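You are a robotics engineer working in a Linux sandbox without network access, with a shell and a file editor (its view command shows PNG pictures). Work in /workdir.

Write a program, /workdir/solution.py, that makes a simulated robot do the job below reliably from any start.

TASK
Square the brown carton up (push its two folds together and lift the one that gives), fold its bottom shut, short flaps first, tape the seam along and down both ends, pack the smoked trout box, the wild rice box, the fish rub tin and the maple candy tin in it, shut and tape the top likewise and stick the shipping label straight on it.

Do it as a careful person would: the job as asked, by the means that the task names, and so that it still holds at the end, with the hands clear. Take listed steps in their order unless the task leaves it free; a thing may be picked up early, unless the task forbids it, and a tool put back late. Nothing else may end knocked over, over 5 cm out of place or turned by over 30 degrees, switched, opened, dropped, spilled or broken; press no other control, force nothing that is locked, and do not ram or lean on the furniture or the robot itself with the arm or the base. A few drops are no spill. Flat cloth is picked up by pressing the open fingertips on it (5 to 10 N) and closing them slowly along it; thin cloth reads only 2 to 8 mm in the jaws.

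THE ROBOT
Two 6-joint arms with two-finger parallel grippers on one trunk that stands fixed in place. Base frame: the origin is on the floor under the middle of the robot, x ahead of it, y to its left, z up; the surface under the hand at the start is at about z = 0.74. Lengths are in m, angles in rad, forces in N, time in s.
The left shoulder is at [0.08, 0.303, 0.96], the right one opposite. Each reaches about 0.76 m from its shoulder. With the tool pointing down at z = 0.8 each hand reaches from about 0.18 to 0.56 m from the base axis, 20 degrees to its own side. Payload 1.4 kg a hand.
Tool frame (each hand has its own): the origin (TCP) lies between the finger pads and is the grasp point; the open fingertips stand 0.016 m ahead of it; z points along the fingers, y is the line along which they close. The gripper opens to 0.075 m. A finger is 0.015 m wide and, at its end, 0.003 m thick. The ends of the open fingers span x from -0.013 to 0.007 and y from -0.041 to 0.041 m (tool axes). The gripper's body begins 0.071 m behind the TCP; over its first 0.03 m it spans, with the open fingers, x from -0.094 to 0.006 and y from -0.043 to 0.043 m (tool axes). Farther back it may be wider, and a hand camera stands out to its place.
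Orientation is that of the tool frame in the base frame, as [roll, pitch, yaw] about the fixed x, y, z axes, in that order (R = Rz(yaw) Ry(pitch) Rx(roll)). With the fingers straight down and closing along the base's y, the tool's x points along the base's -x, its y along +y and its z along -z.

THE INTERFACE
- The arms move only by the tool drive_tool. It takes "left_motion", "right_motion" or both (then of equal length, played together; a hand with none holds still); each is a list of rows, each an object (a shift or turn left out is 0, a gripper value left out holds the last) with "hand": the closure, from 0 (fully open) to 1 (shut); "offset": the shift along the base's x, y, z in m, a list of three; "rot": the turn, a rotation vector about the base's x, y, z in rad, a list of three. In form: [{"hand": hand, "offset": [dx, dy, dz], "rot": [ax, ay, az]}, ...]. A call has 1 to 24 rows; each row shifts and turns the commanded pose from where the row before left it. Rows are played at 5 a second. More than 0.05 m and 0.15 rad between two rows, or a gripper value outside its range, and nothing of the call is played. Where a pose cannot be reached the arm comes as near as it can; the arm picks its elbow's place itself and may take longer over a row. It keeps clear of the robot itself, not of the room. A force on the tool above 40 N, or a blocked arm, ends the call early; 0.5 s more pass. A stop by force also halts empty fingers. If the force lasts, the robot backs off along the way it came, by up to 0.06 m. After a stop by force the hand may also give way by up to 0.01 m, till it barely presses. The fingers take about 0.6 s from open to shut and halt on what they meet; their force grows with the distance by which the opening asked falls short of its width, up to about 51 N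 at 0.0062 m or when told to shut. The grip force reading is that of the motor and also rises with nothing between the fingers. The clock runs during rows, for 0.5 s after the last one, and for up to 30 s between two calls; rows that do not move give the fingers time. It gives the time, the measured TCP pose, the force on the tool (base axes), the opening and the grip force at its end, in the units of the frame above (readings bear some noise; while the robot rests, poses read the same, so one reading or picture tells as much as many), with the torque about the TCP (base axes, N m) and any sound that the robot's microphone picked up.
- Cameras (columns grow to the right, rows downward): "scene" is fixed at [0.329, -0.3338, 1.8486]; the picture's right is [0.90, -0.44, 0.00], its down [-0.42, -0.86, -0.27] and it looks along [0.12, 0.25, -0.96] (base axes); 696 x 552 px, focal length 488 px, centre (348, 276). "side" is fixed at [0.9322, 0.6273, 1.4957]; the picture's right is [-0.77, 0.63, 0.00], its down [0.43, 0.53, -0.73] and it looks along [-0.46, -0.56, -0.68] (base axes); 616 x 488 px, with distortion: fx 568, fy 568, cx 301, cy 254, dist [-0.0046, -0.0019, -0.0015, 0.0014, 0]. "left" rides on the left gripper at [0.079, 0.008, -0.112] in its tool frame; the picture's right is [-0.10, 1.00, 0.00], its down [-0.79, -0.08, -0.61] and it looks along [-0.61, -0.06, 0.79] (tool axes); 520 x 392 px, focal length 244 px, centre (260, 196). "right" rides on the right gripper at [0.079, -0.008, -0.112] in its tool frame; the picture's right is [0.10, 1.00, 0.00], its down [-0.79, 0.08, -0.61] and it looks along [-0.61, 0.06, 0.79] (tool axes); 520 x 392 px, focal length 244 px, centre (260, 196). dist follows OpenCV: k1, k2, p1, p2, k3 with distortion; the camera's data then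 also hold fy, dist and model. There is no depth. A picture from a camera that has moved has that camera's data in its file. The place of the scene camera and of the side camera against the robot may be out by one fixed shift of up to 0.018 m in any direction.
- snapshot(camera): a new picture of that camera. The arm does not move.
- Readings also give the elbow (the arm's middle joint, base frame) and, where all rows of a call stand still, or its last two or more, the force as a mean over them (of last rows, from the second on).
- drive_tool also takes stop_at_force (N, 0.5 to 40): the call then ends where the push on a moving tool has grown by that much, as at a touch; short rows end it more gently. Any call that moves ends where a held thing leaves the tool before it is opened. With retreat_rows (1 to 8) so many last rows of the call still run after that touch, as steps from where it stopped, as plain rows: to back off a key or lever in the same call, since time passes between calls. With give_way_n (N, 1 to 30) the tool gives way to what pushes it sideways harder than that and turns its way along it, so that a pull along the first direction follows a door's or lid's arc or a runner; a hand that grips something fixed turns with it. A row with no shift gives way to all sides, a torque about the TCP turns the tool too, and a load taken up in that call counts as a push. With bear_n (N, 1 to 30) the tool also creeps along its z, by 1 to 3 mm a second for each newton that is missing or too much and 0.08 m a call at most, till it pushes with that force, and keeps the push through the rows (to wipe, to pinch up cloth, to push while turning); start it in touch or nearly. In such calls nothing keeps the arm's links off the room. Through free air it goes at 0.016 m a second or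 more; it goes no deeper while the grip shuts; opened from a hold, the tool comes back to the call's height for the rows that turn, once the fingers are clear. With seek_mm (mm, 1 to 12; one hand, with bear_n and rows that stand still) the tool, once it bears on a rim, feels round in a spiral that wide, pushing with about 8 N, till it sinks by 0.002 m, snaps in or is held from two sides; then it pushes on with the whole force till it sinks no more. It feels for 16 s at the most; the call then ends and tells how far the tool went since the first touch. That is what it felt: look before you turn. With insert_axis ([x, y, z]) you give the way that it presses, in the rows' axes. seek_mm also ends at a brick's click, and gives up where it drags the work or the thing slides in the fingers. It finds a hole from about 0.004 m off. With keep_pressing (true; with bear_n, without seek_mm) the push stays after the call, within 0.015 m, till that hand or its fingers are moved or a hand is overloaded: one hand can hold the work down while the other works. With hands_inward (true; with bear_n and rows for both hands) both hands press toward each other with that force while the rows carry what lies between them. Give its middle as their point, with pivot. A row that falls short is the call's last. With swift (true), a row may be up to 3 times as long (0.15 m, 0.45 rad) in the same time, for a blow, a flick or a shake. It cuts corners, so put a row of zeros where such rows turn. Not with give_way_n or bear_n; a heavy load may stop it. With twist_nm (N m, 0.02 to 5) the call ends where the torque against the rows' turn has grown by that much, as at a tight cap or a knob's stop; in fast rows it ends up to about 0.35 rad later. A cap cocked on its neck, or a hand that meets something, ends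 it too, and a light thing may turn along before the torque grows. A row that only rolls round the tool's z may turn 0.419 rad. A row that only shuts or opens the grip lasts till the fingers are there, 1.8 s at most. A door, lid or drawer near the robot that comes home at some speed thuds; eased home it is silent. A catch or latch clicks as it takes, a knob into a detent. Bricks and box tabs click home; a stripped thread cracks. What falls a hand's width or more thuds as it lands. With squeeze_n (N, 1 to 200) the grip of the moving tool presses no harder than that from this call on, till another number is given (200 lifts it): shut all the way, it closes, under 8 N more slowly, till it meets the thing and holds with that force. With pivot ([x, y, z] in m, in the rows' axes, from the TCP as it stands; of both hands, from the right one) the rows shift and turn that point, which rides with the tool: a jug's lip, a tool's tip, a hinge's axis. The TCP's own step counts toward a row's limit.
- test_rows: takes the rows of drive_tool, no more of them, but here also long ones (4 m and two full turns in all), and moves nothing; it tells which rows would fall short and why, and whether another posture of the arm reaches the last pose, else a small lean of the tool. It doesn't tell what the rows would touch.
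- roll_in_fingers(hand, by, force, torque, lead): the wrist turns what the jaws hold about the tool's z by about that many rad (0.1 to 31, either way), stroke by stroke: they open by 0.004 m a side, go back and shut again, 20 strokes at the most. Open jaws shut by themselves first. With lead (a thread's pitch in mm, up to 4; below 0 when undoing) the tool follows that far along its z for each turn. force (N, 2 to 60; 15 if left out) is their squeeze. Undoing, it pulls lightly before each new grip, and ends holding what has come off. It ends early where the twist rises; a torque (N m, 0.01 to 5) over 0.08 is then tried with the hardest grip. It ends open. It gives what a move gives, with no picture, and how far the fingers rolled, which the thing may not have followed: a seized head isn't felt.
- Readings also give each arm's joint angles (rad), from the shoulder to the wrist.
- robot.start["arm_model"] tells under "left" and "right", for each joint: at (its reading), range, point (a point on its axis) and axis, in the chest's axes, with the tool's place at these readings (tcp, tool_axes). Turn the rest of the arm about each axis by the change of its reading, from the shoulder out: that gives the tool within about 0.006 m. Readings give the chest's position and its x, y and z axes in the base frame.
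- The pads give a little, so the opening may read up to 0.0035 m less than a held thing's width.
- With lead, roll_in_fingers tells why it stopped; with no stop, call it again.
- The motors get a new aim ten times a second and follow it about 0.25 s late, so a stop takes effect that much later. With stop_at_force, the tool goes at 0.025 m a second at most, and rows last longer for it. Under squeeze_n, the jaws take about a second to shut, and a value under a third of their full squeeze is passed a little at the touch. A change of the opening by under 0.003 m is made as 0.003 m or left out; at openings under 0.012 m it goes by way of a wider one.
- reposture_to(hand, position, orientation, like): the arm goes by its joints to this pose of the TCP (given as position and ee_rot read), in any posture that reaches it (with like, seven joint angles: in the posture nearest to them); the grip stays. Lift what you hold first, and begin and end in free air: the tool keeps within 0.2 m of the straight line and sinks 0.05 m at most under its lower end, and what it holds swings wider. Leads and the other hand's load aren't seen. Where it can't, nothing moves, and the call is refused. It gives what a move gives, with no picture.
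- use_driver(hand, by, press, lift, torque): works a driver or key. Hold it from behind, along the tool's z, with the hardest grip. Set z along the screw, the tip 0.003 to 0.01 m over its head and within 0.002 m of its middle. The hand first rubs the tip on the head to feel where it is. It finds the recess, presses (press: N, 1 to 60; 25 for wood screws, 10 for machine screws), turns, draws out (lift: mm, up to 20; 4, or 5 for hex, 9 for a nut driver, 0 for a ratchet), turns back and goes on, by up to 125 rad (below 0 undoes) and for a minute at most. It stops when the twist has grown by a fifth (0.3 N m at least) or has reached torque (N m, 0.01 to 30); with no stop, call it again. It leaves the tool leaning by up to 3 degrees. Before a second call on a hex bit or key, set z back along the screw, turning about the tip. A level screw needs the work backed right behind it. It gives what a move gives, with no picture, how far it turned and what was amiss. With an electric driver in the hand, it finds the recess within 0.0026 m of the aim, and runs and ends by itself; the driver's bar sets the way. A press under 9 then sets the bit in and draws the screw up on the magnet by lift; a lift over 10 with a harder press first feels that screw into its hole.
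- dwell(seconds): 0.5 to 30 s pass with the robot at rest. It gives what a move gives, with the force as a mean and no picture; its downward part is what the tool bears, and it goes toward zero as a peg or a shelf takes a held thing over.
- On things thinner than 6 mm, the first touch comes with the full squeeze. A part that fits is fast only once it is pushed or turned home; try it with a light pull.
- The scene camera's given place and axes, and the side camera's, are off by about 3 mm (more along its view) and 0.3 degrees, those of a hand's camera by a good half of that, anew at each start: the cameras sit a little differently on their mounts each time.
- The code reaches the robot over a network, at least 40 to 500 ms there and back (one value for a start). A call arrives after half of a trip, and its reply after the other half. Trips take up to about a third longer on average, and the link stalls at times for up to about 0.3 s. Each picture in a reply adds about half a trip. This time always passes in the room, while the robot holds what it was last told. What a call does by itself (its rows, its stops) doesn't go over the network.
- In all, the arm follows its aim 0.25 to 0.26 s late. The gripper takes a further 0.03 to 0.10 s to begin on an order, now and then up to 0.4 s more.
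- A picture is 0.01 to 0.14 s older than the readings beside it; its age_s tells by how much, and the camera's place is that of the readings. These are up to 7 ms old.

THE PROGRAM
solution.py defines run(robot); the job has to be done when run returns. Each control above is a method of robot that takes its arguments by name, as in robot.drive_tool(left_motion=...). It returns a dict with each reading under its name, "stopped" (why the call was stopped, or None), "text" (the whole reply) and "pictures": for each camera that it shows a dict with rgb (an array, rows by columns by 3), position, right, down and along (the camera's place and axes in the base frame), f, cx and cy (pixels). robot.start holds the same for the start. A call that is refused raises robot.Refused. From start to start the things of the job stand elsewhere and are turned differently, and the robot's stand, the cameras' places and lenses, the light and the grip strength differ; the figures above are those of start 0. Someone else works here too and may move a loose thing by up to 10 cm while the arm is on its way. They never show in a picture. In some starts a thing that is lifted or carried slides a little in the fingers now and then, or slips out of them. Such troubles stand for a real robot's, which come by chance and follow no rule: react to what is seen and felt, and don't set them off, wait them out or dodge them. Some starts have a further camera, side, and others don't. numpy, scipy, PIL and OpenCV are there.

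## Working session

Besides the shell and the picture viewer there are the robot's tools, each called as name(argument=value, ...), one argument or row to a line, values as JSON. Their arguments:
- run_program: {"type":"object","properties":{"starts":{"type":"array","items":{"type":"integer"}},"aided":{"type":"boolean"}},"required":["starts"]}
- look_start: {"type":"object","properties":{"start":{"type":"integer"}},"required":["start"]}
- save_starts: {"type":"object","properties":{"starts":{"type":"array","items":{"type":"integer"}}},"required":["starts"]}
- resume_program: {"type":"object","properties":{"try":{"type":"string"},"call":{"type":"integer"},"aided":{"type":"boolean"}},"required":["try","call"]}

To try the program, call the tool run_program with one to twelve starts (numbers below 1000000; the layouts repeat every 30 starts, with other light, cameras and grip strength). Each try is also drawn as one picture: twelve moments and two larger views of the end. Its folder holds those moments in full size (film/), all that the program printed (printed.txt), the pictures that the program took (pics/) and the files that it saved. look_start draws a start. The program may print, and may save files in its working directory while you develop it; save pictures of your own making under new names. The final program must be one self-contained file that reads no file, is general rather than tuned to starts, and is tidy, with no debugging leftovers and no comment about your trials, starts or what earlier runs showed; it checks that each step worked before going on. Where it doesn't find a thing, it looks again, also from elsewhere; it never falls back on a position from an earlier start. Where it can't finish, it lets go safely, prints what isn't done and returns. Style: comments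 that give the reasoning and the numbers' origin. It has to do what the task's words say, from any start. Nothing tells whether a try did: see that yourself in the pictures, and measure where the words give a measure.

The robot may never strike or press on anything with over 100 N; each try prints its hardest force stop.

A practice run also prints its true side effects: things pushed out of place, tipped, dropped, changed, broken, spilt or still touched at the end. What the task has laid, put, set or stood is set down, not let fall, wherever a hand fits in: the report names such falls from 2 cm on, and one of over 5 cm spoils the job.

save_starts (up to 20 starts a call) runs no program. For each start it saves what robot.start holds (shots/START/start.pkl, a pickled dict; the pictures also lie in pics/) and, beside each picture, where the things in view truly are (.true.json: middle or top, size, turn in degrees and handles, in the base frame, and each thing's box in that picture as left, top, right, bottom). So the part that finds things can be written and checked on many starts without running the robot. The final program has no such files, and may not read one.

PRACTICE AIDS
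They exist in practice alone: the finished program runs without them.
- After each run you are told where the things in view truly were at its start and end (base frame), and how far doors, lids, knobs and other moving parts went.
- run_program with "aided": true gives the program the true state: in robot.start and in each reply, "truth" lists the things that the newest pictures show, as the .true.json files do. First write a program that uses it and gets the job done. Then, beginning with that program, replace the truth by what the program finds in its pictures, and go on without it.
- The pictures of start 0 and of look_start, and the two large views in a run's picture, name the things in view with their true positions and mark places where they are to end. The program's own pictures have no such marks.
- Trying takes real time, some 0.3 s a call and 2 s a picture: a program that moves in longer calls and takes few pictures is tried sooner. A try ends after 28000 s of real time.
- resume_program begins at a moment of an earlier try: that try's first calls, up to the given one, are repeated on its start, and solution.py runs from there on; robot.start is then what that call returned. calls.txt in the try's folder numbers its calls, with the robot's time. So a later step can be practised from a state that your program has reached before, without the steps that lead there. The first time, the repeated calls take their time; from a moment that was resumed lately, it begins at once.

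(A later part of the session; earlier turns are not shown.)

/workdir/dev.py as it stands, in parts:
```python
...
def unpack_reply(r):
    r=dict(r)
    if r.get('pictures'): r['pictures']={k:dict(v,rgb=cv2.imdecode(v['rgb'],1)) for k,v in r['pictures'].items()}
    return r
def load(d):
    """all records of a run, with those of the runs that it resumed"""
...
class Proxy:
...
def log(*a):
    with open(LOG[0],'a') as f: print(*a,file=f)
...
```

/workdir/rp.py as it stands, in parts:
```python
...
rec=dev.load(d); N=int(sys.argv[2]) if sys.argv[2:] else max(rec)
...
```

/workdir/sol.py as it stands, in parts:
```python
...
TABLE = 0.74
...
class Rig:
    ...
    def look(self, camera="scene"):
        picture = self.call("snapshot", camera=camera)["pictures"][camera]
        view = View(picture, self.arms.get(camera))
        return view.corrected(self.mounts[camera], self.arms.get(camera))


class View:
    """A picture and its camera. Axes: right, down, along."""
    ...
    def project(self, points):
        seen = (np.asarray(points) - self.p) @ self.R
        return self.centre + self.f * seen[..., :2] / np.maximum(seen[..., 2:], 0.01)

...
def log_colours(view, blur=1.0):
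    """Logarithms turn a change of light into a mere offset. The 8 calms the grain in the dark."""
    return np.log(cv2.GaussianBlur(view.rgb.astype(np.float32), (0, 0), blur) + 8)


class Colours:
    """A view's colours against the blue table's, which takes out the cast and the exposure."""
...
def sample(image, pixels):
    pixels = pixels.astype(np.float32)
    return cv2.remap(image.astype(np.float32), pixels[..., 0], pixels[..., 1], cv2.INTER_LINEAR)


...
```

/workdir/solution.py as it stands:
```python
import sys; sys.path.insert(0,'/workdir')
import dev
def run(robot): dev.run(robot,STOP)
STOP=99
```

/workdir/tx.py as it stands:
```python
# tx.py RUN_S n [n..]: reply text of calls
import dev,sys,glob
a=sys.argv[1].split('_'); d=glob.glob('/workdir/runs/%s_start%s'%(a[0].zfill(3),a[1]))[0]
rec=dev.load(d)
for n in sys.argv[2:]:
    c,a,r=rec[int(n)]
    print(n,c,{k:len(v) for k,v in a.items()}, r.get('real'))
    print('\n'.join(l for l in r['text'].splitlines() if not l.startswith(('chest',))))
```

```bash
cd /workdir; cat mr.py; ./py tx.py 117_108 77 78 84 85 | cut -c1-200 | head -30; sed -n 76,92p runs/117_start108/calls.txt
```

```text
# mr.py RUN_S cols scale n[:x0,y0,x1,y1] ...: montage of recorded pictures
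import dev,sys,glob
from sol import *
a=sys.argv[1].split('_'); rec=dev.load(glob.glob('runs/%s_start%s'%(a[0].zfill(3),a[1]))[0]); cols=int(sys.argv[2]); sc=float(sys.argv[3]); ims=[]
for s in sys.argv[4:]:
    n=int(s.split(':')[0]); im=dev.unpack_reply(rec[n][2])['pictures'][rec[n][1]['camera']]['rgb'][...,::-1]
    if ':' in s: x0,y0,x1,y1=map(int,s.split(':')[1].split(',')); im=im[y0:y1,x0:x1]
    im=cv2.resize(im,None,fx=sc,fy=sc,interpolation=cv2.INTER_CUBIC); cv2.putText(im,str(n),(3,14),0,.5,(0,255,255),1); ims.append(im)
H=max(i.shape[0] for i in ims); W=max(i.shape[1] for i in ims); ims=[np.pad(i,((0,H-i.shape[0]),(0,W-i.shape[1]),(0,0))) for i in ims]
while len(ims)%cols: ims.append(0*ims[0])
cv2.imwrite('v/m.png',np.vstack([np.hstack(ims[i:i+cols]) for i in range(0,len(ims),cols)]))
77 drive_tool {'right_motion': 12} 77
time: 197.1
left_position: [0.127, 0.5989, 1.0009]
left_ee_rot: [3.127, 0.113, -1.935]
left_contact_force: [-0.7, -1.0, -0.9]
left_wrist_torque: [0.04, 0.0, -0.02]
left_grip_width: 0.0751
left_grasp_force: 0.0
left_joint angles: [-1.333, 0.195, 0.0, 1.513, 1.319, 1.569, -0.126]
left_elbow: [0.0769, 0.369, 1.2192]
right_position: [0.1566, -0.5726, 0.9909]
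right_ee_rot: [3.133, -0.026, 1.922]
right_contact_force: [-0.9, 4.1, -2.9]
right_wrist_torque: [-0.1, -0.02, 0.0]
right_grip_width: 0.0748
right_grasp_force: 0.0
right_joint angles: [-1.234, 0.258, 0.0, 1.494, 1.415, 1.562, -0.014]
right_elbow: [0.0889, -0.3829, 1.2151]
right joints allow a turn about the tool's z of: [2.094, -2.094]
78 snapshot {'camera': 5} 78
taken
84 drive_tool {'left_motion': 1} 84
time: 215.5
left_position: [0.3103, 0.0911, 0.85]
left_ee_rot: [-3.055, 0.117, -3.127]
left_contact_force: [4.3, -3.7, 0.0]
left_wrist_torque: [0.08, 0.05, -0.05]
left_grip_width: 0.0751
left_grasp_force: 0.0
left_joint angles: [0.616, 0.316, 0.0, 1.981, 0.698, 1.569, 0.625]
76 193.4 s snapshot
77 197.1 s drive_tool
78 197.7 s snapshot
79 202.6 s drive_tool
80 203.1 s snapshot
81 207.2 s drive_tool
82 213.0 s drive_tool
83 214.2 s drive_tool
84 215.5 s drive_tool
85 216.0 s snapshot
86 218.0 s drive_tool
87 222.4 s drive_tool
88 222.9 s snapshot
89 228.2 s drive_tool
90 228.7 s snapshot
91 233.8 s drive_tool
92 234.3 s snapshot
```

```bash
cd /workdir; ./py mr.py 117_108 2 1.0 78 90 85 101
```

```text
Traceback (most recent call last):
  File "/workdir/mr.py", line 6, in <module>
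    n=int(s.split(':')[0]); im=dev.unpack_reply(rec[n][2])['pictures'][rec[n][1]['camera']]['rgb'][...,::-1]
                                                                       ~~~~~~~~~^^^^^^^^^^
KeyError: 'camera'
```

View /workdir/v/m.png

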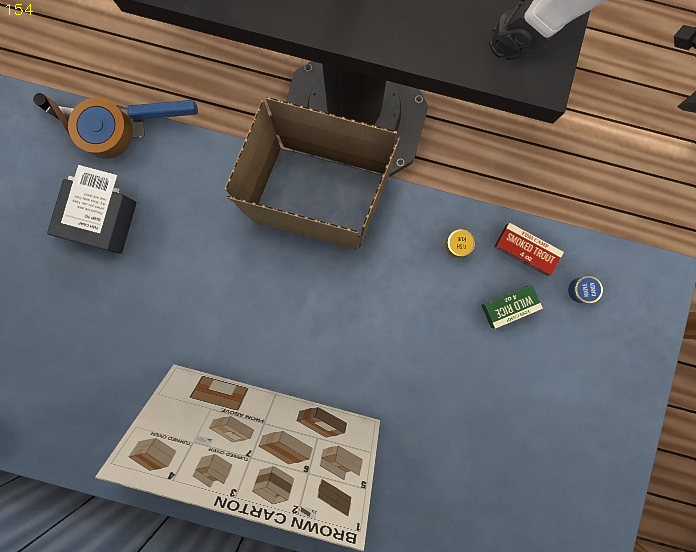

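```bash
cd /workdir; ./py mr.py 117_108 2 1.0 77 89 84 100
```

```text
Traceback (most recent call last):
  File "/workdir/mr.py", line 6, in <module>
    n=int(s.split(':')[0]); im=dev.unpack_reply(rec[n][2])['pictures'][rec[n][1]['camera']]['rgb'][...,::-1]
                                                                       ~~~~~~~~~^^^^^^^^^^
KeyError: 'camera'
```

View /workdir/v/m.png

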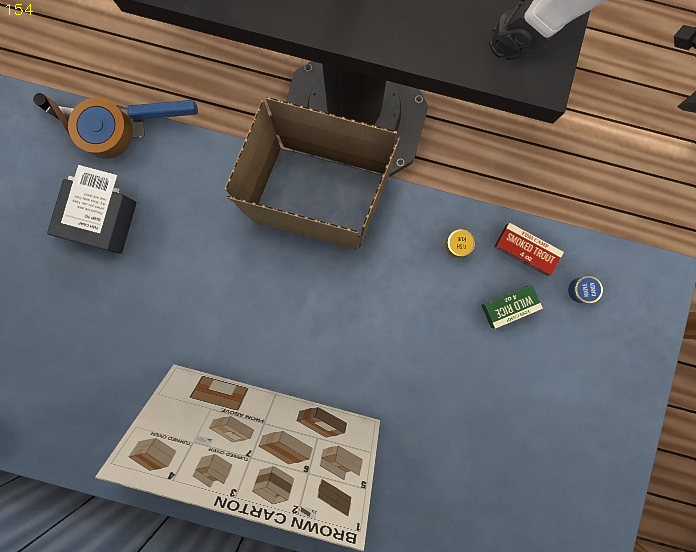

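```bash
cd /workdir; ./py mr.py 117_108 2 1.0 78 90 85 88 && echo ok
```

```text
ok
```

View /workdir/v/m.png

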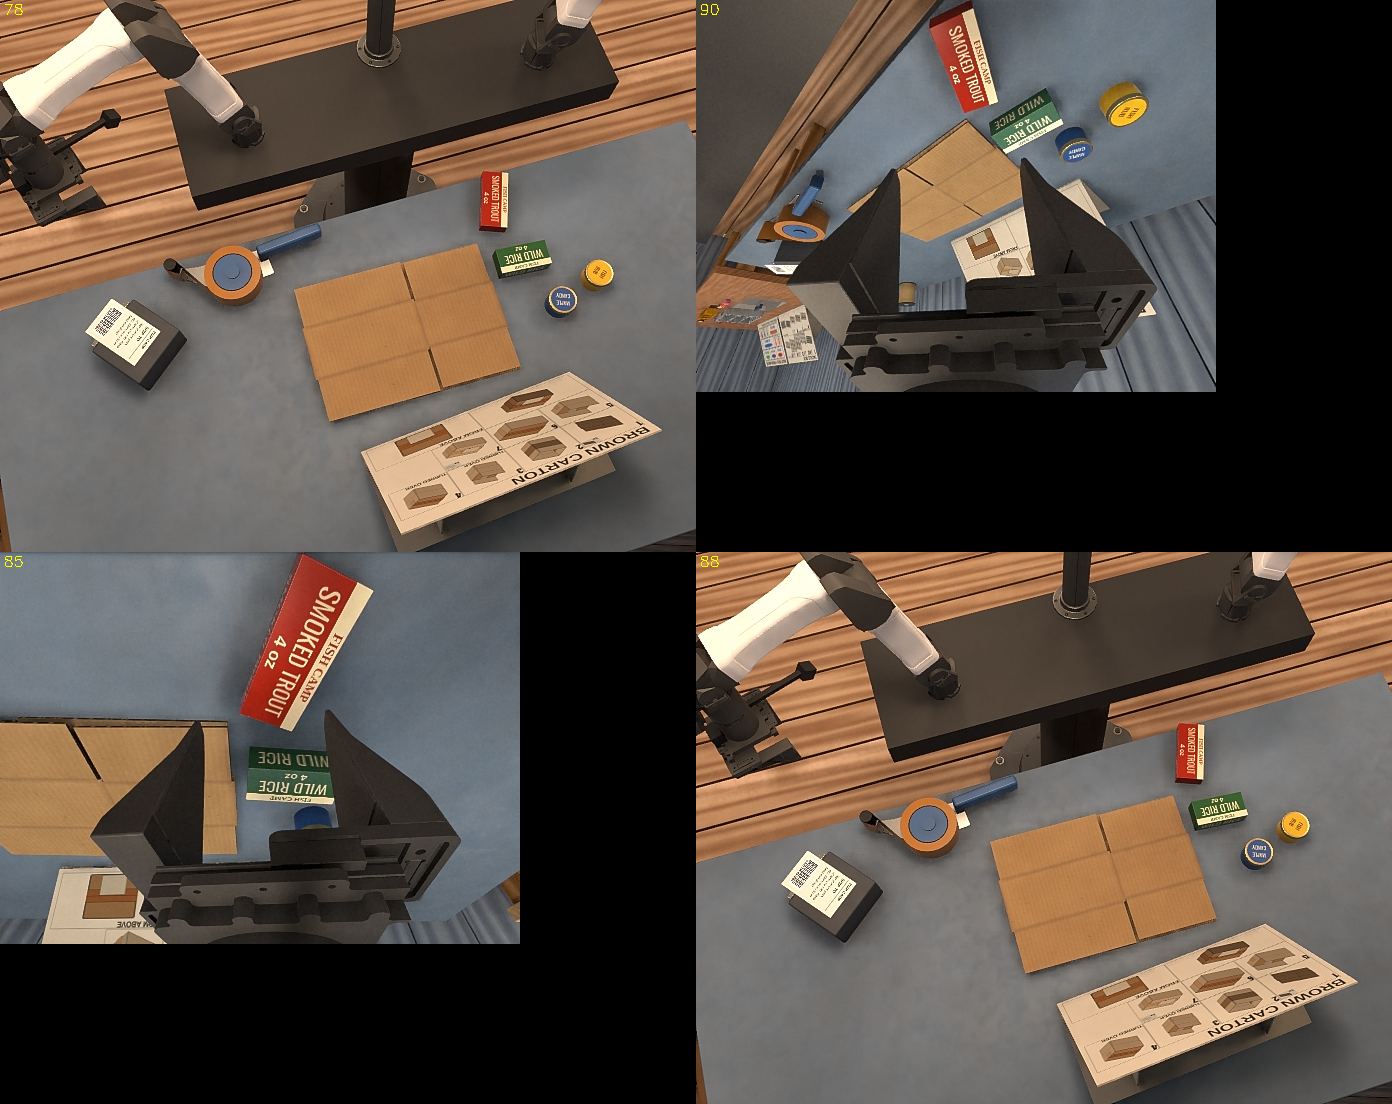

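```bash
cd /workdir; cat > t36.py <<'E'
# t36.py RUN_S n: colour masks of a recorded picture
import dev,sys,glob
from sol import *
import sol
a=sys.argv[1].split('_'); rec=dev.load(glob.glob('runs/%s_start%s'%(a[0].zfill(3),a[1]))[0])
n=int(sys.argv[2])
pic=dev.unpack_reply(rec[n][2])['pictures'][rec[n][1]['camera']]
import inspect; print(inspect.getsource(View))
E
./py t36.py 117_108 78; sed -n 1,80p rp.py
```

```text
class View:
    """A picture and its camera. Axes: right, down, along."""

    def __init__(self, picture, arm):
        self.rgb, self.f = np.asarray(picture["rgb"]), picture["f"]
        self.centre = vec(picture["cx"], picture["cy"]) - 0.5  # counted from a pixel's middle
        self.p, self.R = vec(*picture["position"]), frame(vec(*picture["along"]), vec(*picture["right"]))
        self.hand = arm.hand if arm else None
        if arm:
            p, R = arm.read_pose
            self.mount = (R.T @ (self.p - p), R.T @ self.R)
            self.q = arm.read_q + arm.sag(arm.read_q)
        else:
            self.mount = (self.p, self.R)

    def place(self, error, offsets=None, shift=None):
        """The camera's pose for an error (shift, turn) of its mount and for its arm's errors."""
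        p, R = self.mount[0] + error[:3], spin(error[3:]) @ self.mount[1]
        if self.hand:
            tcp, tool = forward(self.hand, self.q + offsets)
            return tcp + shift + tool @ p, tool @ R
        return p, R

    def corrected(self, error, arm):
        self.p, self.R = self.place(error, arm.offsets, arm.shift) if arm else self.place(error)
        return self

    def project(self, points):
        seen = (np.asarray(points) - self.p) @ self.R
        return self.centre + self.f * seen[..., :2] / np.maximum(seen[..., 2:], 0.01)

    def bearings(self, pixels):
        flat = (np.asarray(pixels, float) - self.centre) / self.f
        rays = np.concatenate([flat, np.ones_like(flat[..., :1])], -1)
        return rays / np.linalg.norm(rays, axis=-1, keepdims=True)

    def on_plane(self, pixels, z):
        rays = self.bearings(pixels) @ self.R.T
        return self.p + rays * (z - self.p[2]) / rays[..., 2:]

# rp.py RUN[_startS] [N]: replay offline with the current sol.py up to the first changed call (or N); prepares resume/S.pkl; log in v/rp.log
import dev,sys,glob,pickle,os
a=sys.argv[1].split('_'); d=glob.glob('/workdir/runs/%s_start%s'%(a[0].zfill(3),a[1] if a[1:] else '*'))[0]; s=d.split('_start')[1]
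rec=dev.load(d); N=int(sys.argv[2]) if sys.argv[2:] else max(rec)
if sys.argv[3:]: dev.TOL[0]=float(sys.argv[3])
dev.LOG[0]='/workdir/v/rp%s.log'%s; open(dev.LOG[0],'w'); ck='/workdir/resume/ck%s.pkl'%s
if os.path.exists(ck): os.remove(ck)
px=dev.Proxy(None,rec,N)
try: dev.go(px,save=ck); print('program ended at',px.n)
except dev.Diverged:
    import traceback; print('stops in',' '.join('%s:%d'%(f.name,f.lineno) for f in traceback.extract_tb(sys.exc_info()[2]) if f.filename.endswith('sol.py')))
pickle.dump((d,px.n,ck if os.path.exists(ck) else None),open('/workdir/resume/%s.pkl'%s,'wb')); print(os.path.basename(d),'n',px.n,'of',max(rec),'-> resume call',rec[px.n][2].get('real',px.n))
```

```bash
cd /workdir; cat dev.py | head -150
```

```text
# Development harness: records every call, logs moves against the truth, replays records for resuming.
import sys,os,pickle,traceback,copy,time,glob
import numpy as np, cv2
import sol
from sol import *
class Diverged(BaseException): pass
def pack_reply(r):
    r=dict(r)
    if r.get('pictures'): r['pictures']={k:dict(v,rgb=cv2.imencode('.png',np.asarray(v['rgb']),[cv2.IMWRITE_PNG_COMPRESSION,1])[1]) for k,v in r['pictures'].items()}
    return r
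def unpack_reply(r):
    r=dict(r)
    if r.get('pictures'): r['pictures']={k:dict(v,rgb=cv2.imdecode(v['rgb'],1)) for k,v in r['pictures'].items()}
    return r
def load(d):
    """all records of a run, with those of the runs that it resumed"""
    out={}
    with open(d+'/rec.pkl','rb') as f:
        while True:
            try: x=pickle.load(f)
            except Exception: break
            if x[0]=='parent': out.update({n:v for n,v in load(x[1]).items() if n<=x[2]})
            else: out[x[0]]=x[1:]
    return out
def same(a,b):
    if isinstance(a,dict): return isinstance(b,dict) and a.keys()==b.keys() and all(same(a[k],b[k]) for k in a)
    if isinstance(a,list): return isinstance(b,list) and len(a)==len(b) and all(map(same,a,b))
    if isinstance(a,float): return abs(a-b)<TOL[0]
    return a==b
EXP=[]; LAST=[1e9]; TOL=[2e-4]; SNAPS={}; PEEK={}
class Refused(Exception): pass
class Proxy:
    def __init__(s,robot,rec=None,upto=0,n=0,out=None):
        s.robot,s.rec,s.upto,s.n,s.out=robot,rec,upto,n,out; s.heard=''
        s.Refused=robot.Refused if robot else Refused
        s.start=unpack_reply(rec[0][2]) if rec else robot.start
        s.real=rec[upto][2].get('real',upto) if rec else 0; s.truth={}; s.time=0; s.note(s.start)
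        if out and not rec: s.write((0,'start',{},pack_reply(s.start)))
    def peek(s,cam,name):
        s.real+=1
        try: cv2.imwrite('peek_%s_%s.png'%(name,cam),np.asarray(s.robot.snapshot(camera=cam)['pictures'][cam]['rgb'])[...,::-1])
        except s.Refused: s.real-=1
    def write(s,x):
        with open(s.out,'ab') as f: pickle.dump(x,f)
    def note(s,r):
        s.time=r.get('time',s.time); s.heard+=' '.join(l for l in r.get('text','').splitlines() if 'heard' in l)
        if 'truth' in r: s.truth={t['name'].replace('brown carton ',''):t for t in r['truth']}
    def __getattr__(s,c):
        if c not in('drive_tool','snapshot','dwell'): raise AttributeError(c)
        def f(**a):
            if s.n<s.upto:
                c0,a0,r=s.rec[s.n+1]
                if not s.robot and (c0!=c or TOL[0]<5 and not same(a0,a)): raise Diverged()
                r=unpack_reply(r)
            elif not s.robot or s.n>=LAST[0]: raise Diverged()
            else:
                r=getattr(s.robot,c)(**a); s.real+=1; s.write((s.n+1,c,a,dict(pack_reply(r),real=s.real)))
                for cam in SNAPS.get(s.n+1,()): s.peek(cam,'%d'%(s.n+1))
            s.n+=1; s.note(r); return r
        return f
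LOG=['log.txt']
def log(*a):
    with open(LOG[0],'a') as f: print(*a,file=f)
def where(depth=2,skip=('move','play','travel','roll','call','look','wrapped','settle','park','let_go')):
    f=sys._getframe(depth); o=[]
    while f and len(o)<1:
        if f.f_code.co_filename.endswith(('sol.py','solution.py')) and f.f_code.co_name not in skip and f.f_code.co_name[0]!='<': o.append('%s:%d'%(f.f_code.co_name,f.f_lineno))
        f=f.f_back
    return '<'.join(o)
def mm(v): return ','.join('%d'%round(x*1e3) for x in v)
def carton(T):
    """true middle, heading"""
    if 'left wall' in T and 'right wall' in T:
        l,r=vec(*T['left wall']['centre']),vec(*T['right wall']['centre'])
        return (l+r)/2,wrap(heading_of(l-r)-90,180)
def state(T):
    c=carton(T); o=''
    if c: o='c %s h%.1f t%d w%.0f'%(mm(c[0]),c[1],T.get('brown carton',{}).get('tilt',-1),T['left wall']['now'])
    for e in('bottom','top'):
        a=[T.get('%s %s flap'%(w,e),{}).get('now') for w in('left','right','front','back')]
        if any(x is not None and abs(x)>1.5 for x in a) and not all(x is None or abs(x-90)<1.5 for x in a): o+=' %s[%s]'%(e[0].upper(),' '.join('-' if x is None else '%.0f'%x for x in a))
    return o
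def thing(T,n):
    t=T.get(n)
    return '%s y%d t%d'%(mm(t['handles'][0] if 'handles' in t else t['centre']),t['yaw'],t['tilt']) if t else '-'
def show(x):
    if isinstance(x,Place): return '%s h%.1f'%(mm(x.p[:2]),x.heading)
    if isinstance(x,(tuple,list,np.ndarray)): return '('+' '.join(map(show,x))+')'
    if isinstance(x,(float,np.floating)): return '%.3g'%x
    return str(x)
def instrument(px):
    M=Rig.move; last=['']
    def wrapped(self,left=None,right=None,*a,**k):
        if EXP and px.n>=px.upto:
            f=sys._getframe(1); L={}
            while f: L={**f.f_locals,**L}; f=f.f_back
            EXP.pop()(self,L); raise Diverged()
        n0=px.n; h0=len(px.heard)
        try: return M(self,left,right,*a,**k)
        finally:
            w=where(); o='%d %.0fs %s'%(px.n,px.time,w)+('*' if sys._getframe(1).f_code.co_name=='settle' else '')
            for h,ways in(('left',left),('right',right)):
                if ways is not None: A=self.arms[h]; o+=' %s[%s r%.0f w%.1f]'%(h[0].upper(),mm(A.lag()),math.degrees(norm(rotvec(A.pose()[1]@A.R.T))),A.opening*1e3)+(' D%d'%(norm(A.sent[0]-A.pose()[0])*1e3) if norm(A.sent[0]-A.pose()[0])>.08 else '')
            s=state(px.truth)
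            if any(k in w for k in('gun','set_down','lay_tape','tape_seam')): s+=' G '+thing(px.truth,'blue tape gun')
            if 'label' in w: s+=' Lb '+thing(px.truth,'shipping label')
            if any(k in w for k in('good','inside')): s+=' | '+' | '.join(thing(px.truth,g.name) for g in GOODS)
            if s!=last[0]: o+=' '+s
            if px.robot and px.n>px.upto:
                for key,cams in PEEK.items():
                    if w.startswith(key) and sys._getframe(1).f_code.co_name!='settle':
                        for cam in cams: px.peek(cam,'%d'%px.n)
            last[0]=s; log(o,px.heard[h0:].replace('\n',' ')[:60])
    Rig.move=wrapped
    def spy(name,true):
        F=getattr(sol,name)
        def wrapped(*a,**k):
            r=F(*a,**k); log('%d  = %s %s %s'%(px.n,name,show(r),true(*a))); return r
        setattr(sol,name,wrapped)
    spy('posture_of',lambda v,g,n:'T '+thing(px.truth,g.name)); spy('spot_good',lambda v,g,*_:'%s %s T %s'%(v.hand or'',g.name[:5],thing(px.truth,g.name)))
    spy('spot_gun',lambda v:'%s T %s'%(v.hand or'',thing(px.truth,'blue tape gun')))
    spy('spot_label',lambda v:'%s T %s'%(v.hand or'',thing(px.truth,'shipping label')))
    def flat(v):
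        t=px.truth.get('brown carton'); return 'T %s h%d'%(mm((vec(*t['centre'])-.08*ahead(t['yaw']+180))[:2]),wrap(t['yaw']+90)) if t else ''
    spy('spot_flat',flat); spy('fit_carton',lambda *a:'T '+state(px.truth))
    for n in('still_there',)+tuple(getattr(sol,n).__name__ for n in dir(sol) if n.startswith('is_') and n!='is_tin'): spy(n,lambda *a:'')
    def seat_true(rig):
        t=px.truth.get('blue tape gun')
        if not t: return ''
        p,R=rig.right.pose(); h=R.T@(vec(*t['handles'][0])-p); c=R.T@(vec(*t['centre'])-vec(*t['handles'][0]))
        return 'T h %s tilt %.1f'%(mm(h),-math.degrees(math.atan2(c[2],c[0])))
    spy('gun_seat',seat_true)
    TC=sol.tape_contrast
    def tc(*a):
        r=TC(*a); log('%d  = contrast %s'%(px.n,' '.join('%d'%(x*100) for x in r))); return r
    sol.tape_contrast=tc
    SH=sol.share
    def sh(*a):
        r=SH(*a); w=sys._getframe(1).f_code.co_name
        if w in('stick_label','is_labelled','still_there'): log('%d  = share %s %.3f'%(px.n,w,r))
        return r
    sol.share=sh
    A=sol.adjust
    def adjust(views):
        key='/workdir/v/adj_%x.pkl'%int(sum(int(v.rgb[::7,::7].sum())*(i+1) for i,v in enumerate(views)))
        r=pickle.load(open(key,'rb')) if os.path.exists(key) else A(views); pickle.dump(r,open(key,'wb'))
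        log('  = adjust miss %.2f scene %s'%(r[1],mm(r[0][0,:3])),*[np.degrees(r[0][i,6:12]).round(1) for i in(1,2)]); return r
    sol.adjust=adjust
def go(px,ck=None,stop=99,save=None,after=None):
    instrument(px)
```

```bash
cd /workdir; sed -n 150,200p dev.py; ./py rp.py 117_108 80; cat > t36.py <<'E'
# t36.py RUN_S n [x0,y0,x1,y1]: colour masks of a recorded picture (needs resume/ckS.pkl)
import dev,sys,glob,pickle
from sol import *
a=sys.argv[1].split('_'); rec=dev.load(glob.glob('runs/%s_start%s'%(a[0].zfill(3),a[1]))[0])
ck=pickle.load(open('resume/ck%s.pkl'%a[1],'rb')); print(type(ck), len(ck), [type(x) for x in ck])
E
./py t36.py 117_108 78
```

```text
    instrument(px)
    try:
        if ck: k0,px.n,rig,bench=pickle.load(open(ck,'rb')); rig.robot=px
        else: rig=Rig(px); k0=0; bench=survey(rig)
        for k,(name,step) in enumerate(STEPS):
            if k<k0: continue
            if save: rig.robot=None; pickle.dump((k,px.n,rig,bench),open(save,'wb')); rig.robot=px
            if k>=stop: break
            log('== %d %s (call %d, %.0f s)'%(k,name,px.n,px.time)); perform(step,rig,bench)
        else: rig.park(*SIDE)
        if after: after(rig,bench)
        log('== END',px.n,px.time); ok='ok'
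    except Failed as e:
        ok='FAILED %s @%s'%(e,' '.join('%s:%d'%(f.name,f.lineno) for f in traceback.extract_tb(e.__traceback__)[1:] if f.name not in('wrapped','move','play'))); log('==',px.n,ok)
    except Exception: ok=traceback.format_exc()[-500:]; log(ok)
    if px.robot:
        print(px.n,ok[:200])
        if ok!='ok':
            for cam in('scene','side'):
                try: px.snapshot(camera=cam)
                except Exception: pass
def run(robot,stop=99,after=None,last=1e9):
    LAST[0]=last
    try: run1(robot,stop,after)
    except Diverged: pass
def run1(robot,stop,after):
    """resume/START.pkl, if there, says what to resume"""
    start=os.getcwd().split('_start')[-1]; cfg='/workdir/resume/%s.pkl'%start
    if robot.start['time']>0:
        parent,upto,ck=pickle.load(open(cfg,'rb')); px=Proxy(robot,load(parent),upto,out='rec.pkl'); px.write(('parent',parent,upto)); go(px,ck,stop,after=after)
    else: go(Proxy(robot,out='rec.pkl'),None,stop,after=after)
Arm.barred=[]; Rig.stops=0
stops in perform:2413 clear_table:1460 set_goods_aside:1438 look_at_goods:1374 find:995 park:449 travel:414 move:348 play:396 call:320
117_start108 n 80 of 290 -> resume call 80
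<class 'tuple'> 4 [<class 'int'>, <class 'int'>, <class 'sol.Rig'>, <class 'sol.Bench'>]
```

```bash
cd /workdir; grep -n "def look" -A14 parts/20*; cat > t36.py <<'E'
# t36.py RUN_S n [x0,y0,x1,y1]: colour masks of a recorded scene picture (needs resume/ckS.pkl)
import dev,sys,glob,pickle
from sol import *
a=sys.argv[1].split('_'); rec=dev.load(glob.glob('runs/%s_start%s'%(a[0].zfill(3),a[1]))[0])
k,n0,rig,bench=pickle.load(open('resume/ck%s.pkl'%a[1],'rb'))
n=int(sys.argv[2]); px=dev.Proxy(None,rec,n,n-1); dev.TOL[0]=9; rig.robot=px
v=rig.look(rec[n][1]['camera']); c=Colours(v)
m=np.zeros_like(v.rgb)
for name,col in dict(table=(60,60,90),dark=(30,30,30),white=(255,255,255),brown=(150,100,50),orange=(255,140,0),red=(255,0,0),green=(0,255,0),yellow=(255,255,0),blue=(0,80,255)).items(): m[getattr(c,name)]=col
m[m.sum(-1)==0]=(200,0,200)
im=np.hstack([v.rgb,m]) if not sys.argv[3:] else None
if im is None:
    x0,y0,x1,y1=map(int,sys.argv[3].split(',')); im=cv2.resize(np.hstack([v.rgb[y0:y1,x0:x1],m[y0:y1,x0:x1]]),None,fx=3,fy=3,interpolation=0)
cv2.imwrite('v/m.png',im[...,::-1])
E
./py t36.py 117_108 78
```

```text
297:    def look(self, camera="scene"):
298-        picture = self.call("snapshot", camera=camera)["pictures"][camera]
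299-        view = View(picture, self.arms.get(camera))
300-        return view.corrected(self.mounts[camera], self.arms.get(camera))
301-
302-
303-class View:
304-    """A picture and its camera. Axes: right, down, along."""
305-
306-    def __init__(self, picture, arm):
307-        self.rgb, self.f = np.asarray(picture["rgb"]), picture["f"]
308-        self.centre = vec(picture["cx"], picture["cy"]) - 0.5  # counted from a pixel's middle
309-        self.p, self.R = vec(*picture["position"]), frame(vec(*picture["along"]), vec(*picture["right"]))
310-        self.hand = arm.hand if arm else None
311-        if arm:
```

View /workdir/v/m.png

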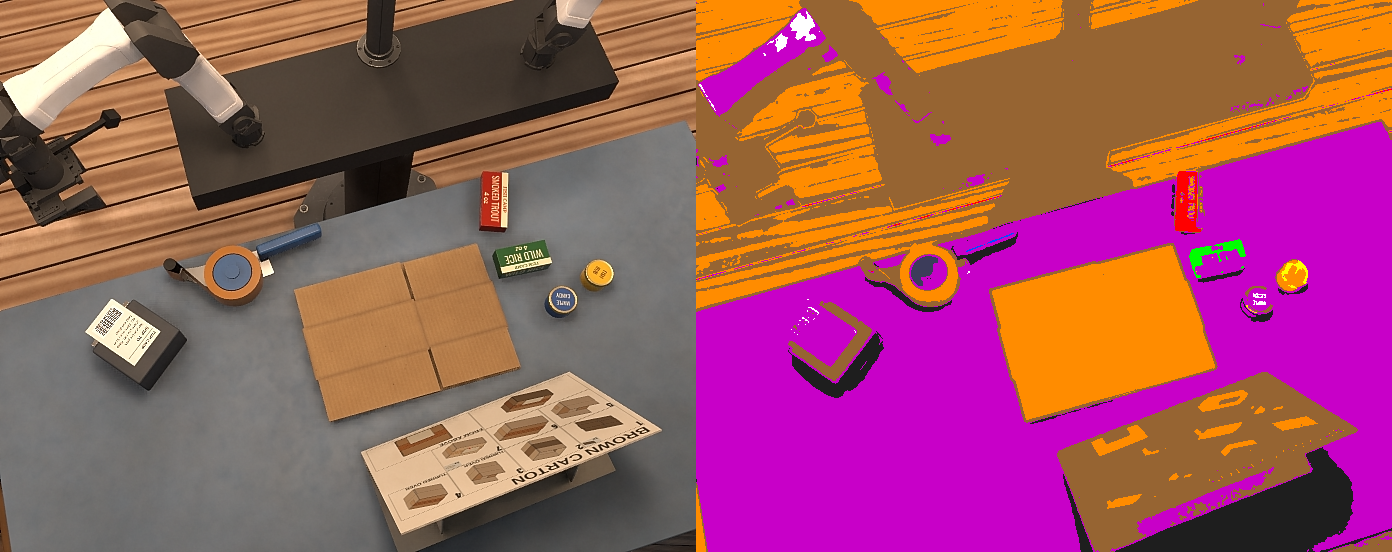

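```bash
cd /workdir; cat parts/30*; grep -n "Colours(\|log_colours(" parts/* | wc -l; sed -n '/^class Rig/,/def move/p' parts/20*
```

```text
# ---------------------------------------------------------------- calibration

# The joints read up to some degrees off and the scene camera is shifted. Both follow from
# pictures of the same things from many postures, by a bundle adjustment.

# The shut fingers and the gripper's body, as a hand camera sees them.
HAND_IN_PICTURE = np.array([(259, 145), (303, 175), (348, 240), (353, 285), (408, 285), (413, 392),
                            (121, 392), (111, 285), (181, 280), (186, 230), (231, 175)])
HOME_BIAS = vec(0.002, 0, 0.003)  # the mean of true less read TCP, ahead of a shoulder


def level(yaw, dip, roll):
    """Fingers towards ahead(yaw), dipping a little; roll 0 has the camera below them."""
    z = turn(ahead(yaw + 90), dip) @ ahead(yaw)
    return turn(z, roll) @ frame(z, -Z)


# For the left hand; the right takes their mirror images. They work each wrist joint through
# its range, and keep 0.15 m over the things on the table and 0.1 m short of the leaflet.
LOOKOUTS = [(vec(0.25, 0.35, 1.0), down()), (vec(0.40, 0.45, 0.97), down(20, 15)),
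            (vec(0.40, 0.28, 0.95), down(70, 10)), (vec(0.38, 0.15, 1.0), down(0, 20)),
            (vec(0.42, 0.0, 1.0), down(-90, 40)), (vec(0.40, 0.10, 0.93), down(0, 10, -30)),
            (vec(0.42, 0.05, 0.95), level(-70, 25, 60)), (vec(0.45, 0.05, 1.0), level(0, 20, 60)),
            (vec(0.45, 0.2, 1.0), level(0, 30, -60))]


def lookout(hand, p, R):
    mirror = np.diag([1, SIDE[hand], 1])
    return Way(mirror @ p, mirror @ R @ mirror, 1)


def features(view):
    mask = np.full(view.rgb.shape[:2], 255, np.uint8)
    if view.hand:
        cv2.fillPoly(mask, [HAND_IN_PICTURE], 0)
    sift = cv2.SIFT_create(1500, contrastThreshold=0.025)
    points, marks = sift.detectAndCompute(cv2.cvtColor(view.rgb, cv2.COLOR_RGB2GRAY), mask)
    if len(points) < 12:
        return np.zeros((0, 3)), np.zeros((0, 128), np.float32)
    # SIFT doubles the picture first, which shifts its points by a quarter of a pixel.
    return view.bearings([vec(*k.pt) - 0.25 for k in points]), np.sqrt(marks / marks.sum(1, keepdims=True))


def matches(view_a, found_a, view_b, found_b):
    """Pairs of features that are alike, and that fit one motion near the one that was read."""
    (rays_a, marks_a), (rays_b, marks_b) = found_a, found_b
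    if not len(rays_a) or not len(rays_b):
        return []
    distance = 1 - marks_a @ marks_b.T
    i, j = np.arange(len(rays_a)), distance.argmin(1)
    best, second = np.partition(distance, 1, axis=1)[:, :2].T
    normals = np.cross(rays_a @ view_a.R.T, view_b.p - view_a.p)
    miss = np.abs((normals * (rays_b[j] @ view_b.R.T)).sum(1)) / (np.linalg.norm(normals, axis=1) + 1e-9)
    good = (distance.argmin(0)[j] == i) & (best < 0.64 * second) & (miss < 0.12)
    i, j = i[good], j[good]
    if len(i) < 12:
        return []
    _, fits = cv2.findEssentialMat(rays_a[i, :2] / rays_a[i, 2:], rays_b[j, :2] / rays_b[j, 2:],
                                   np.eye(3), cv2.RANSAC, 0.999, 0.005)
    if fits is None or np.count_nonzero(fits) < 12:
        return []
    return list(zip(i[fits.ravel() > 0], j[fits.ravel() > 0]))


def tracks(views):
    """Points seen in three views or more: for each sighting, its point, view and bearing."""
    found = [features(view) for view in views]
    groups = {}
    for a, b in itertools.combinations(range(len(views)), 2):
        for i, j in matches(views[a], found[a], views[b], found[b]):
            joined = groups.get((a, i), frozenset([(a, i)])) | groups.get((b, j), {(b, j)})
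            groups.update(dict.fromkeys(joined, joined))
    groups = [g for g in set(groups.values()) if len(g) >= 3 and len(dict(g)) == len(g)]
    if len(groups) < 40:
        raise Failed("too little is seen to calibrate the arms")
    sightings = [(k, v, found[v][0][i]) for k, group in enumerate(groups) for v, i in group]
    return [np.array(column) for column in zip(*sightings)]


def adjust(views):
    """The errors that explain the views best, and the median miss in pixels that remains.

    Each camera gets 15 numbers: its mount's shift and turn, its arm's joint offsets and shift.
    """
    point, seen_in, bearing = tracks(views)
    focal = np.array([view.f for view in views])[seen_in]
    block = {None: 0, "left": 1, "right": 2}
    # How large they may be, after the robot's description. The scene camera has no arm.
    of_hand = [0.0015] * 3 + [0.003] * 3 + [0.01] * 3 + [0.04] * 3 + [0.015] * 3
    spread = np.array([[0.01] * 3 + [0.005] * 3 + [0] * 9, of_hand, of_hand])
    free = spread > 0
    homes = {hand: inverse(hand, vec(0.35, 0.3 * side, 0.9), DOWN)[0] for hand, side in SIDE.items()}

    def errors(x):
        table = np.zeros(spread.shape)
        table[free] = x * spread[free]
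        return table

    def misses(x, weight):
        table = errors(x)
        poses = [view.place(*np.split(table[block[view.hand]], [6, 12])) for view in views]
        origin, axes = (np.array(column)[seen_in] for column in zip(*poses))
        rays = np.einsum("nij,nj->ni", axes, bearing)
        across = (np.eye(3) - rays[:, :, None] * rays[:, None]) * weight[:, None, None]
        normal, side = np.zeros((point.max() + 1, 3, 3)), np.zeros((point.max() + 1, 3, 1))
        np.add.at(normal, point, across)
        np.add.at(side, point, across @ origin[..., None])
        sight = np.linalg.solve(normal + 1e-3 * np.eye(3), side)[point, :, 0] - origin
        depth = (sight * rays).sum(1)
        return np.cross(sight, rays) * (focal / np.linalg.norm(sight, axis=1))[:, None], depth

    def residuals(x, trust, weight):
        # Pictures leave open a shift of everything together. The arms settle it: ahead of its
        # shoulder, fingers down, a TCP is where it reads but for some millimetres.
        drift = []
        for hand, q in homes.items():
            _, offsets, shift = np.split(errors(x)[block[hand]], [6, 12])
            drift.append(forward(hand, q + offsets)[0] + shift - forward(hand, q)[0] - HOME_BIAS)
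        return np.concatenate([(misses(x, weight)[0] * np.sqrt(trust)[:, None]).ravel() / 0.5,
                               np.ravel(drift) / 0.0015, x])

    x, weight = np.zeros(free.sum()), focal ** 2
    for scale in (20, 20, 8, 8, 3, 3, 1.5, 1.5, 1, 1):  # pixels; wrong matches fade out with it
        miss, depth = misses(x, weight)
        trust = (depth > 0) / (1 + (miss ** 2).sum(1) / scale ** 2) ** 2 + 1e-6
        weight = trust * (focal / np.clip(depth, 0.1, 5)) ** 2
        r = residuals(x, trust, weight)
        slopes = np.stack([residuals(x + d, trust, weight) - r for d in np.eye(len(x)) * 1e-3], 1) / 1e-3
        x = x - np.linalg.solve(slopes.T @ slopes, slopes.T @ r)
    return errors(x), np.median(np.linalg.norm(misses(x, weight)[0], axis=1))


def calibrate(rig):
    """Correct the arms and the cameras; return all the views that were taken for it."""
    rig.park(*SIDE)
    views = [rig.look()]
    for hand in SIDE:
        for p, R in LOOKOUTS:
            ways = rig.arms[hand].swing(lookout(hand, p, R))
            rig.travel(**{hand: ways + [Way(), Way()]})  # two rows to come to rest
            views.append(rig.look(hand))
        rig.park(hand)
    table, miss = adjust(views)
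    if miss > 1:
        raise Failed("the cameras could not be calibrated")
    for camera, row in zip(("scene", *SIDE), table):
        rig.mounts[camera] = row[:6]
        if camera in SIDE:
            arm = rig.arms[camera]
            arm.offsets, arm.shift = row[6:12], row[12:]
            arm.q, (arm.p, arm.R) = arm.true_q(), arm.pose()
    return [view.corrected(rig.mounts[view.hand or "scene"], rig.arms.get(view.hand)) for view in views]


13
class Rig:
    """Both arms and the cameras."""

    def __init__(self, robot):
        self.robot = robot
        self.arms = {hand: Arm(hand, robot.start) for hand in SIDE}
        self.left, self.right = self.arms["left"], self.arms["right"]
        self.mounts = {camera: np.zeros(6) for camera in ("scene", *SIDE)}
        self.doubted = []  # see still_there()
        self.stops = 0

    def call(self, control, **arguments):
        try:
            reply = getattr(self.robot, control)(**arguments)
        except self.robot.Refused as refusal:
            raise Failed(f"a call was refused ({refusal})")
        if "left_position" in reply:
            for arm in self.arms.values():
                arm.update(reply)
        return reply

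    def move(self, left=None, right=None, step=0.03, swivel=0.11, hold=0, jolts=1):
```

```bash
cd /workdir; cat > t37.py <<'E'
import dev,sys,glob,pickle
from sol import *
x, y = np.meshgrid(np.linspace(0.33, 0.75, 40), np.linspace(-0.62, 0.62, 100)); P=np.stack([x, y, 0 * x + TABLE], -1)
class A: pass
def stats(pic):
    v=View(pic,None); logs=log_colours(v,.7); t=sample(logs,v.project(P)).reshape(-1,3); t=t[t[:,0]>math.log(50)]
    if len(t)<20: return None
    b=t[:,2]-t[:,0]; return b
for run in sys.argv[1:]:
  for d in sorted(glob.glob('runs/%s_start*'%run)):
    try: rec=dev.load(d)
    except Exception: continue
    o=d[5:]
    for cam in('scene','left','right'):
        ns=[n for n in rec if rec[n][0]=='snapshot' and rec[n][1]['camera']==cam]
        ns=ns[::max(1,len(ns)//8)]
        r=[]
        for n in ns:
            b=stats(dev.unpack_reply(rec[n][2])['pictures'][cam])
            if b is not None: r.append(np.percentile(b,80))
        o+=' | %s'%' '.join('%d'%(100*x) for x in r)
    print(o)
E
./py t37.py 117 115 113
```

```text
117_start108 | -2 -2 -2 -2 -2 -2 -2 -2 -2 | 13 12 16 15 15 15 14 15 14 | 14 16 16 15 14 14 13 14 16 15 15 15 15
117_start110 | 16 16 16 16 16 16 16 16 16 | 22 24 22 21 24 23 15 23 22 23 23 | 25 26 24 26 20 22
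117_start114 | 23 23 22 22 22 23 23 23 22 | 31 30 30 29 31 30 28 29 31 | 26 27 23 26 22 22
117_start115 | 16 16 16 16 16 17 17 17 | 27 27 24 24 27 26 27 27 27 24 | 21 22 20 19 -5 -4
117_start116 | 15 14 15 15 15 15 15 15 15 | 18 19 19 17 20 16 18 19 | 12 12 9 11 5 11 12
117_start117 | 30 30 29 29 30 30 30 30 30 | 27 26 26 24 26 26 23 27 26 27 | 24 25 20 24 20 23
117_start128 | 20 20 20 20 19 20 20 20 20 | 17 15 16 15 17 16 15 10 16 17 | 19 19 16 20 18 17 20
117_start130 | 14 14 14 14 14 14 14 14 14 | 18 17 18 18 20 19 19 16 19 19 19 | 16 16 12 18 13 14 13
117_start139 | 16 16 15 15 16 16 16 16 15 | 9 10 8 7 11 10 10 10 -19 11 10 -12 | 11 12 10 10 -16 12 11 7 10
117_start141 | 24 23 23 23 23 24 24 24 24 | 23 23 22 21 23 23 23 24 21 | 21 21 18 21 13 5
117_start142 | 22 21 21 21 21 21 22 22 22 | 56 56 55 54 57 56 56 56 52 | 31 32 30 30 0 33 30 25 31
117_start149 | 26 26 26 26 26 26 26 26 26 | 36 37 36 34 40 38 39 35 38 38 35 | 24 24 -5 19 -2 20 15 24
115_start100 | 18 17 17 17 17 17 17 18 18 | 25 25 25 24 27 27 25 22 25 26 | 14 15 12 16 12 12 13
115_start101 | 11 11 11 10 10 11 11 11 11 | 15 16 12 15 15 16 16 16 16 17 | 11 9 10 9 11 9 8
115_start102 | 33 32 32 32 32 32 32 32 32 | 16 17 15 14 17 16 12 16 16 | 16 17 12 15 12 11
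115_start105 | 21 20 21 21 21 21 21 21 21 | 27 27 26 24 28 24 28 24 | 20 20 18 20 16 18
115_start106 | 15 14 14 14 14 14 15 14 15 | 17 17 17 15 18 17 17 17 13 | 20 22 19 19 -4 15
115_start107 | 21 21 20 20 20 20 21 21 21 | 15 14 13 11 15 14 15 15 15 15 12 | 15 16 13 13 12 13
115_start120 | 28 28 28 28 28 28 28 28 28 | 24 24 23 22 24 24 23 24 24 23 21 | 31 31 28 31 28 29
115_start92 | 28 28 28 28 28 28 28 28 | 4 6 4 -26 6 5 6 5 | 27 30 27 26 31 -1 13 27
115_start93 | 29 29 28 28 28 29 29 29 29 | 26 25 24 23 26 26 19 24 26 | 24 23 21 23 0 1
115_start94 | 16 16 16 16 16 16 17 17 16 | 26 27 26 24 28 28 28 27 25 | 29 29 24 29 24 27
115_start95 | 17 17 17 17 17 17 17 17 17 | 15 16 15 14 16 14 16 16 16 13 | 16 16 13 16 10 11
115_start97 | 12 12 12 12 12 12 12 12 12 | 22 22 22 18 23 22 19 23 23 | 19 20 17 20 4 1
113_start103 | 18 17 17 17 18 18 17 18 18 | 16 17 15 14 17 16 17 17 17 -2 | 14 14 12 15 14 11 10 15 15 15
113_start104 | 31 31 31 31 31 31 31 31 31 | 25 25 22 24 27 26 25 27 | 25 26 23 26 22 21
113_start109 | 26 26 26 26 26 26 26 26 26 | 26 26 24 23 26 -2 26 26 26 1 | 25 25 23 24 19 23
113_start111 | 14 14 15 14 15 15 15 15 15 | 9 8 9 8 8 8 9 10 9 5 | 7 8 5 4 8 0 5 8 6 8
113_start112 | 18 18 18 18 18 18 18 18 | 20 21 21 21 19 20 17 20 21 | 13 14 13 13 11 13 11 12 13 11 -16 -14
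113_start113 | 13 12 12 12 12 13 13 13 13 | 19 19 18 17 19 20 20 15 20 21 | 18 19 15 18 15 16
113_start118 | 13 13 13 13 13 13 14 14 14 | 18 19 15 15 20 17 19 15 17 20 | 19 19 17 19 15 15
113_start119 | 13 13 13 13 13 14 14 14 14 | 28 30 28 27 30 30 30 30 31 28 | 25 24 21 22 14 25 23 21 22
113_start91 | 21 21 21 21 21 21 22 22 21 | 34 34 34 32 35 35 34 34 35 35 35 32 | 23 24 22 24 0 7
113_start96 | 27 26 27 27 27 27 27 27 27 | 31 31 31 29 32 25 31 32 | 24 24 22 23 17 21
113_start98 | 11 10 10 10 10 10 10 11 10 | 21 20 21 20 21 21 21 20 0 20 21 | 6 7 6 5 8 7 4 7 -13 0
113_start99 | 20 20 20 20 20 21 21 21 21 | 22 21 21 20 22 21 21 22 19 | 22 22 18 22 17 17
```

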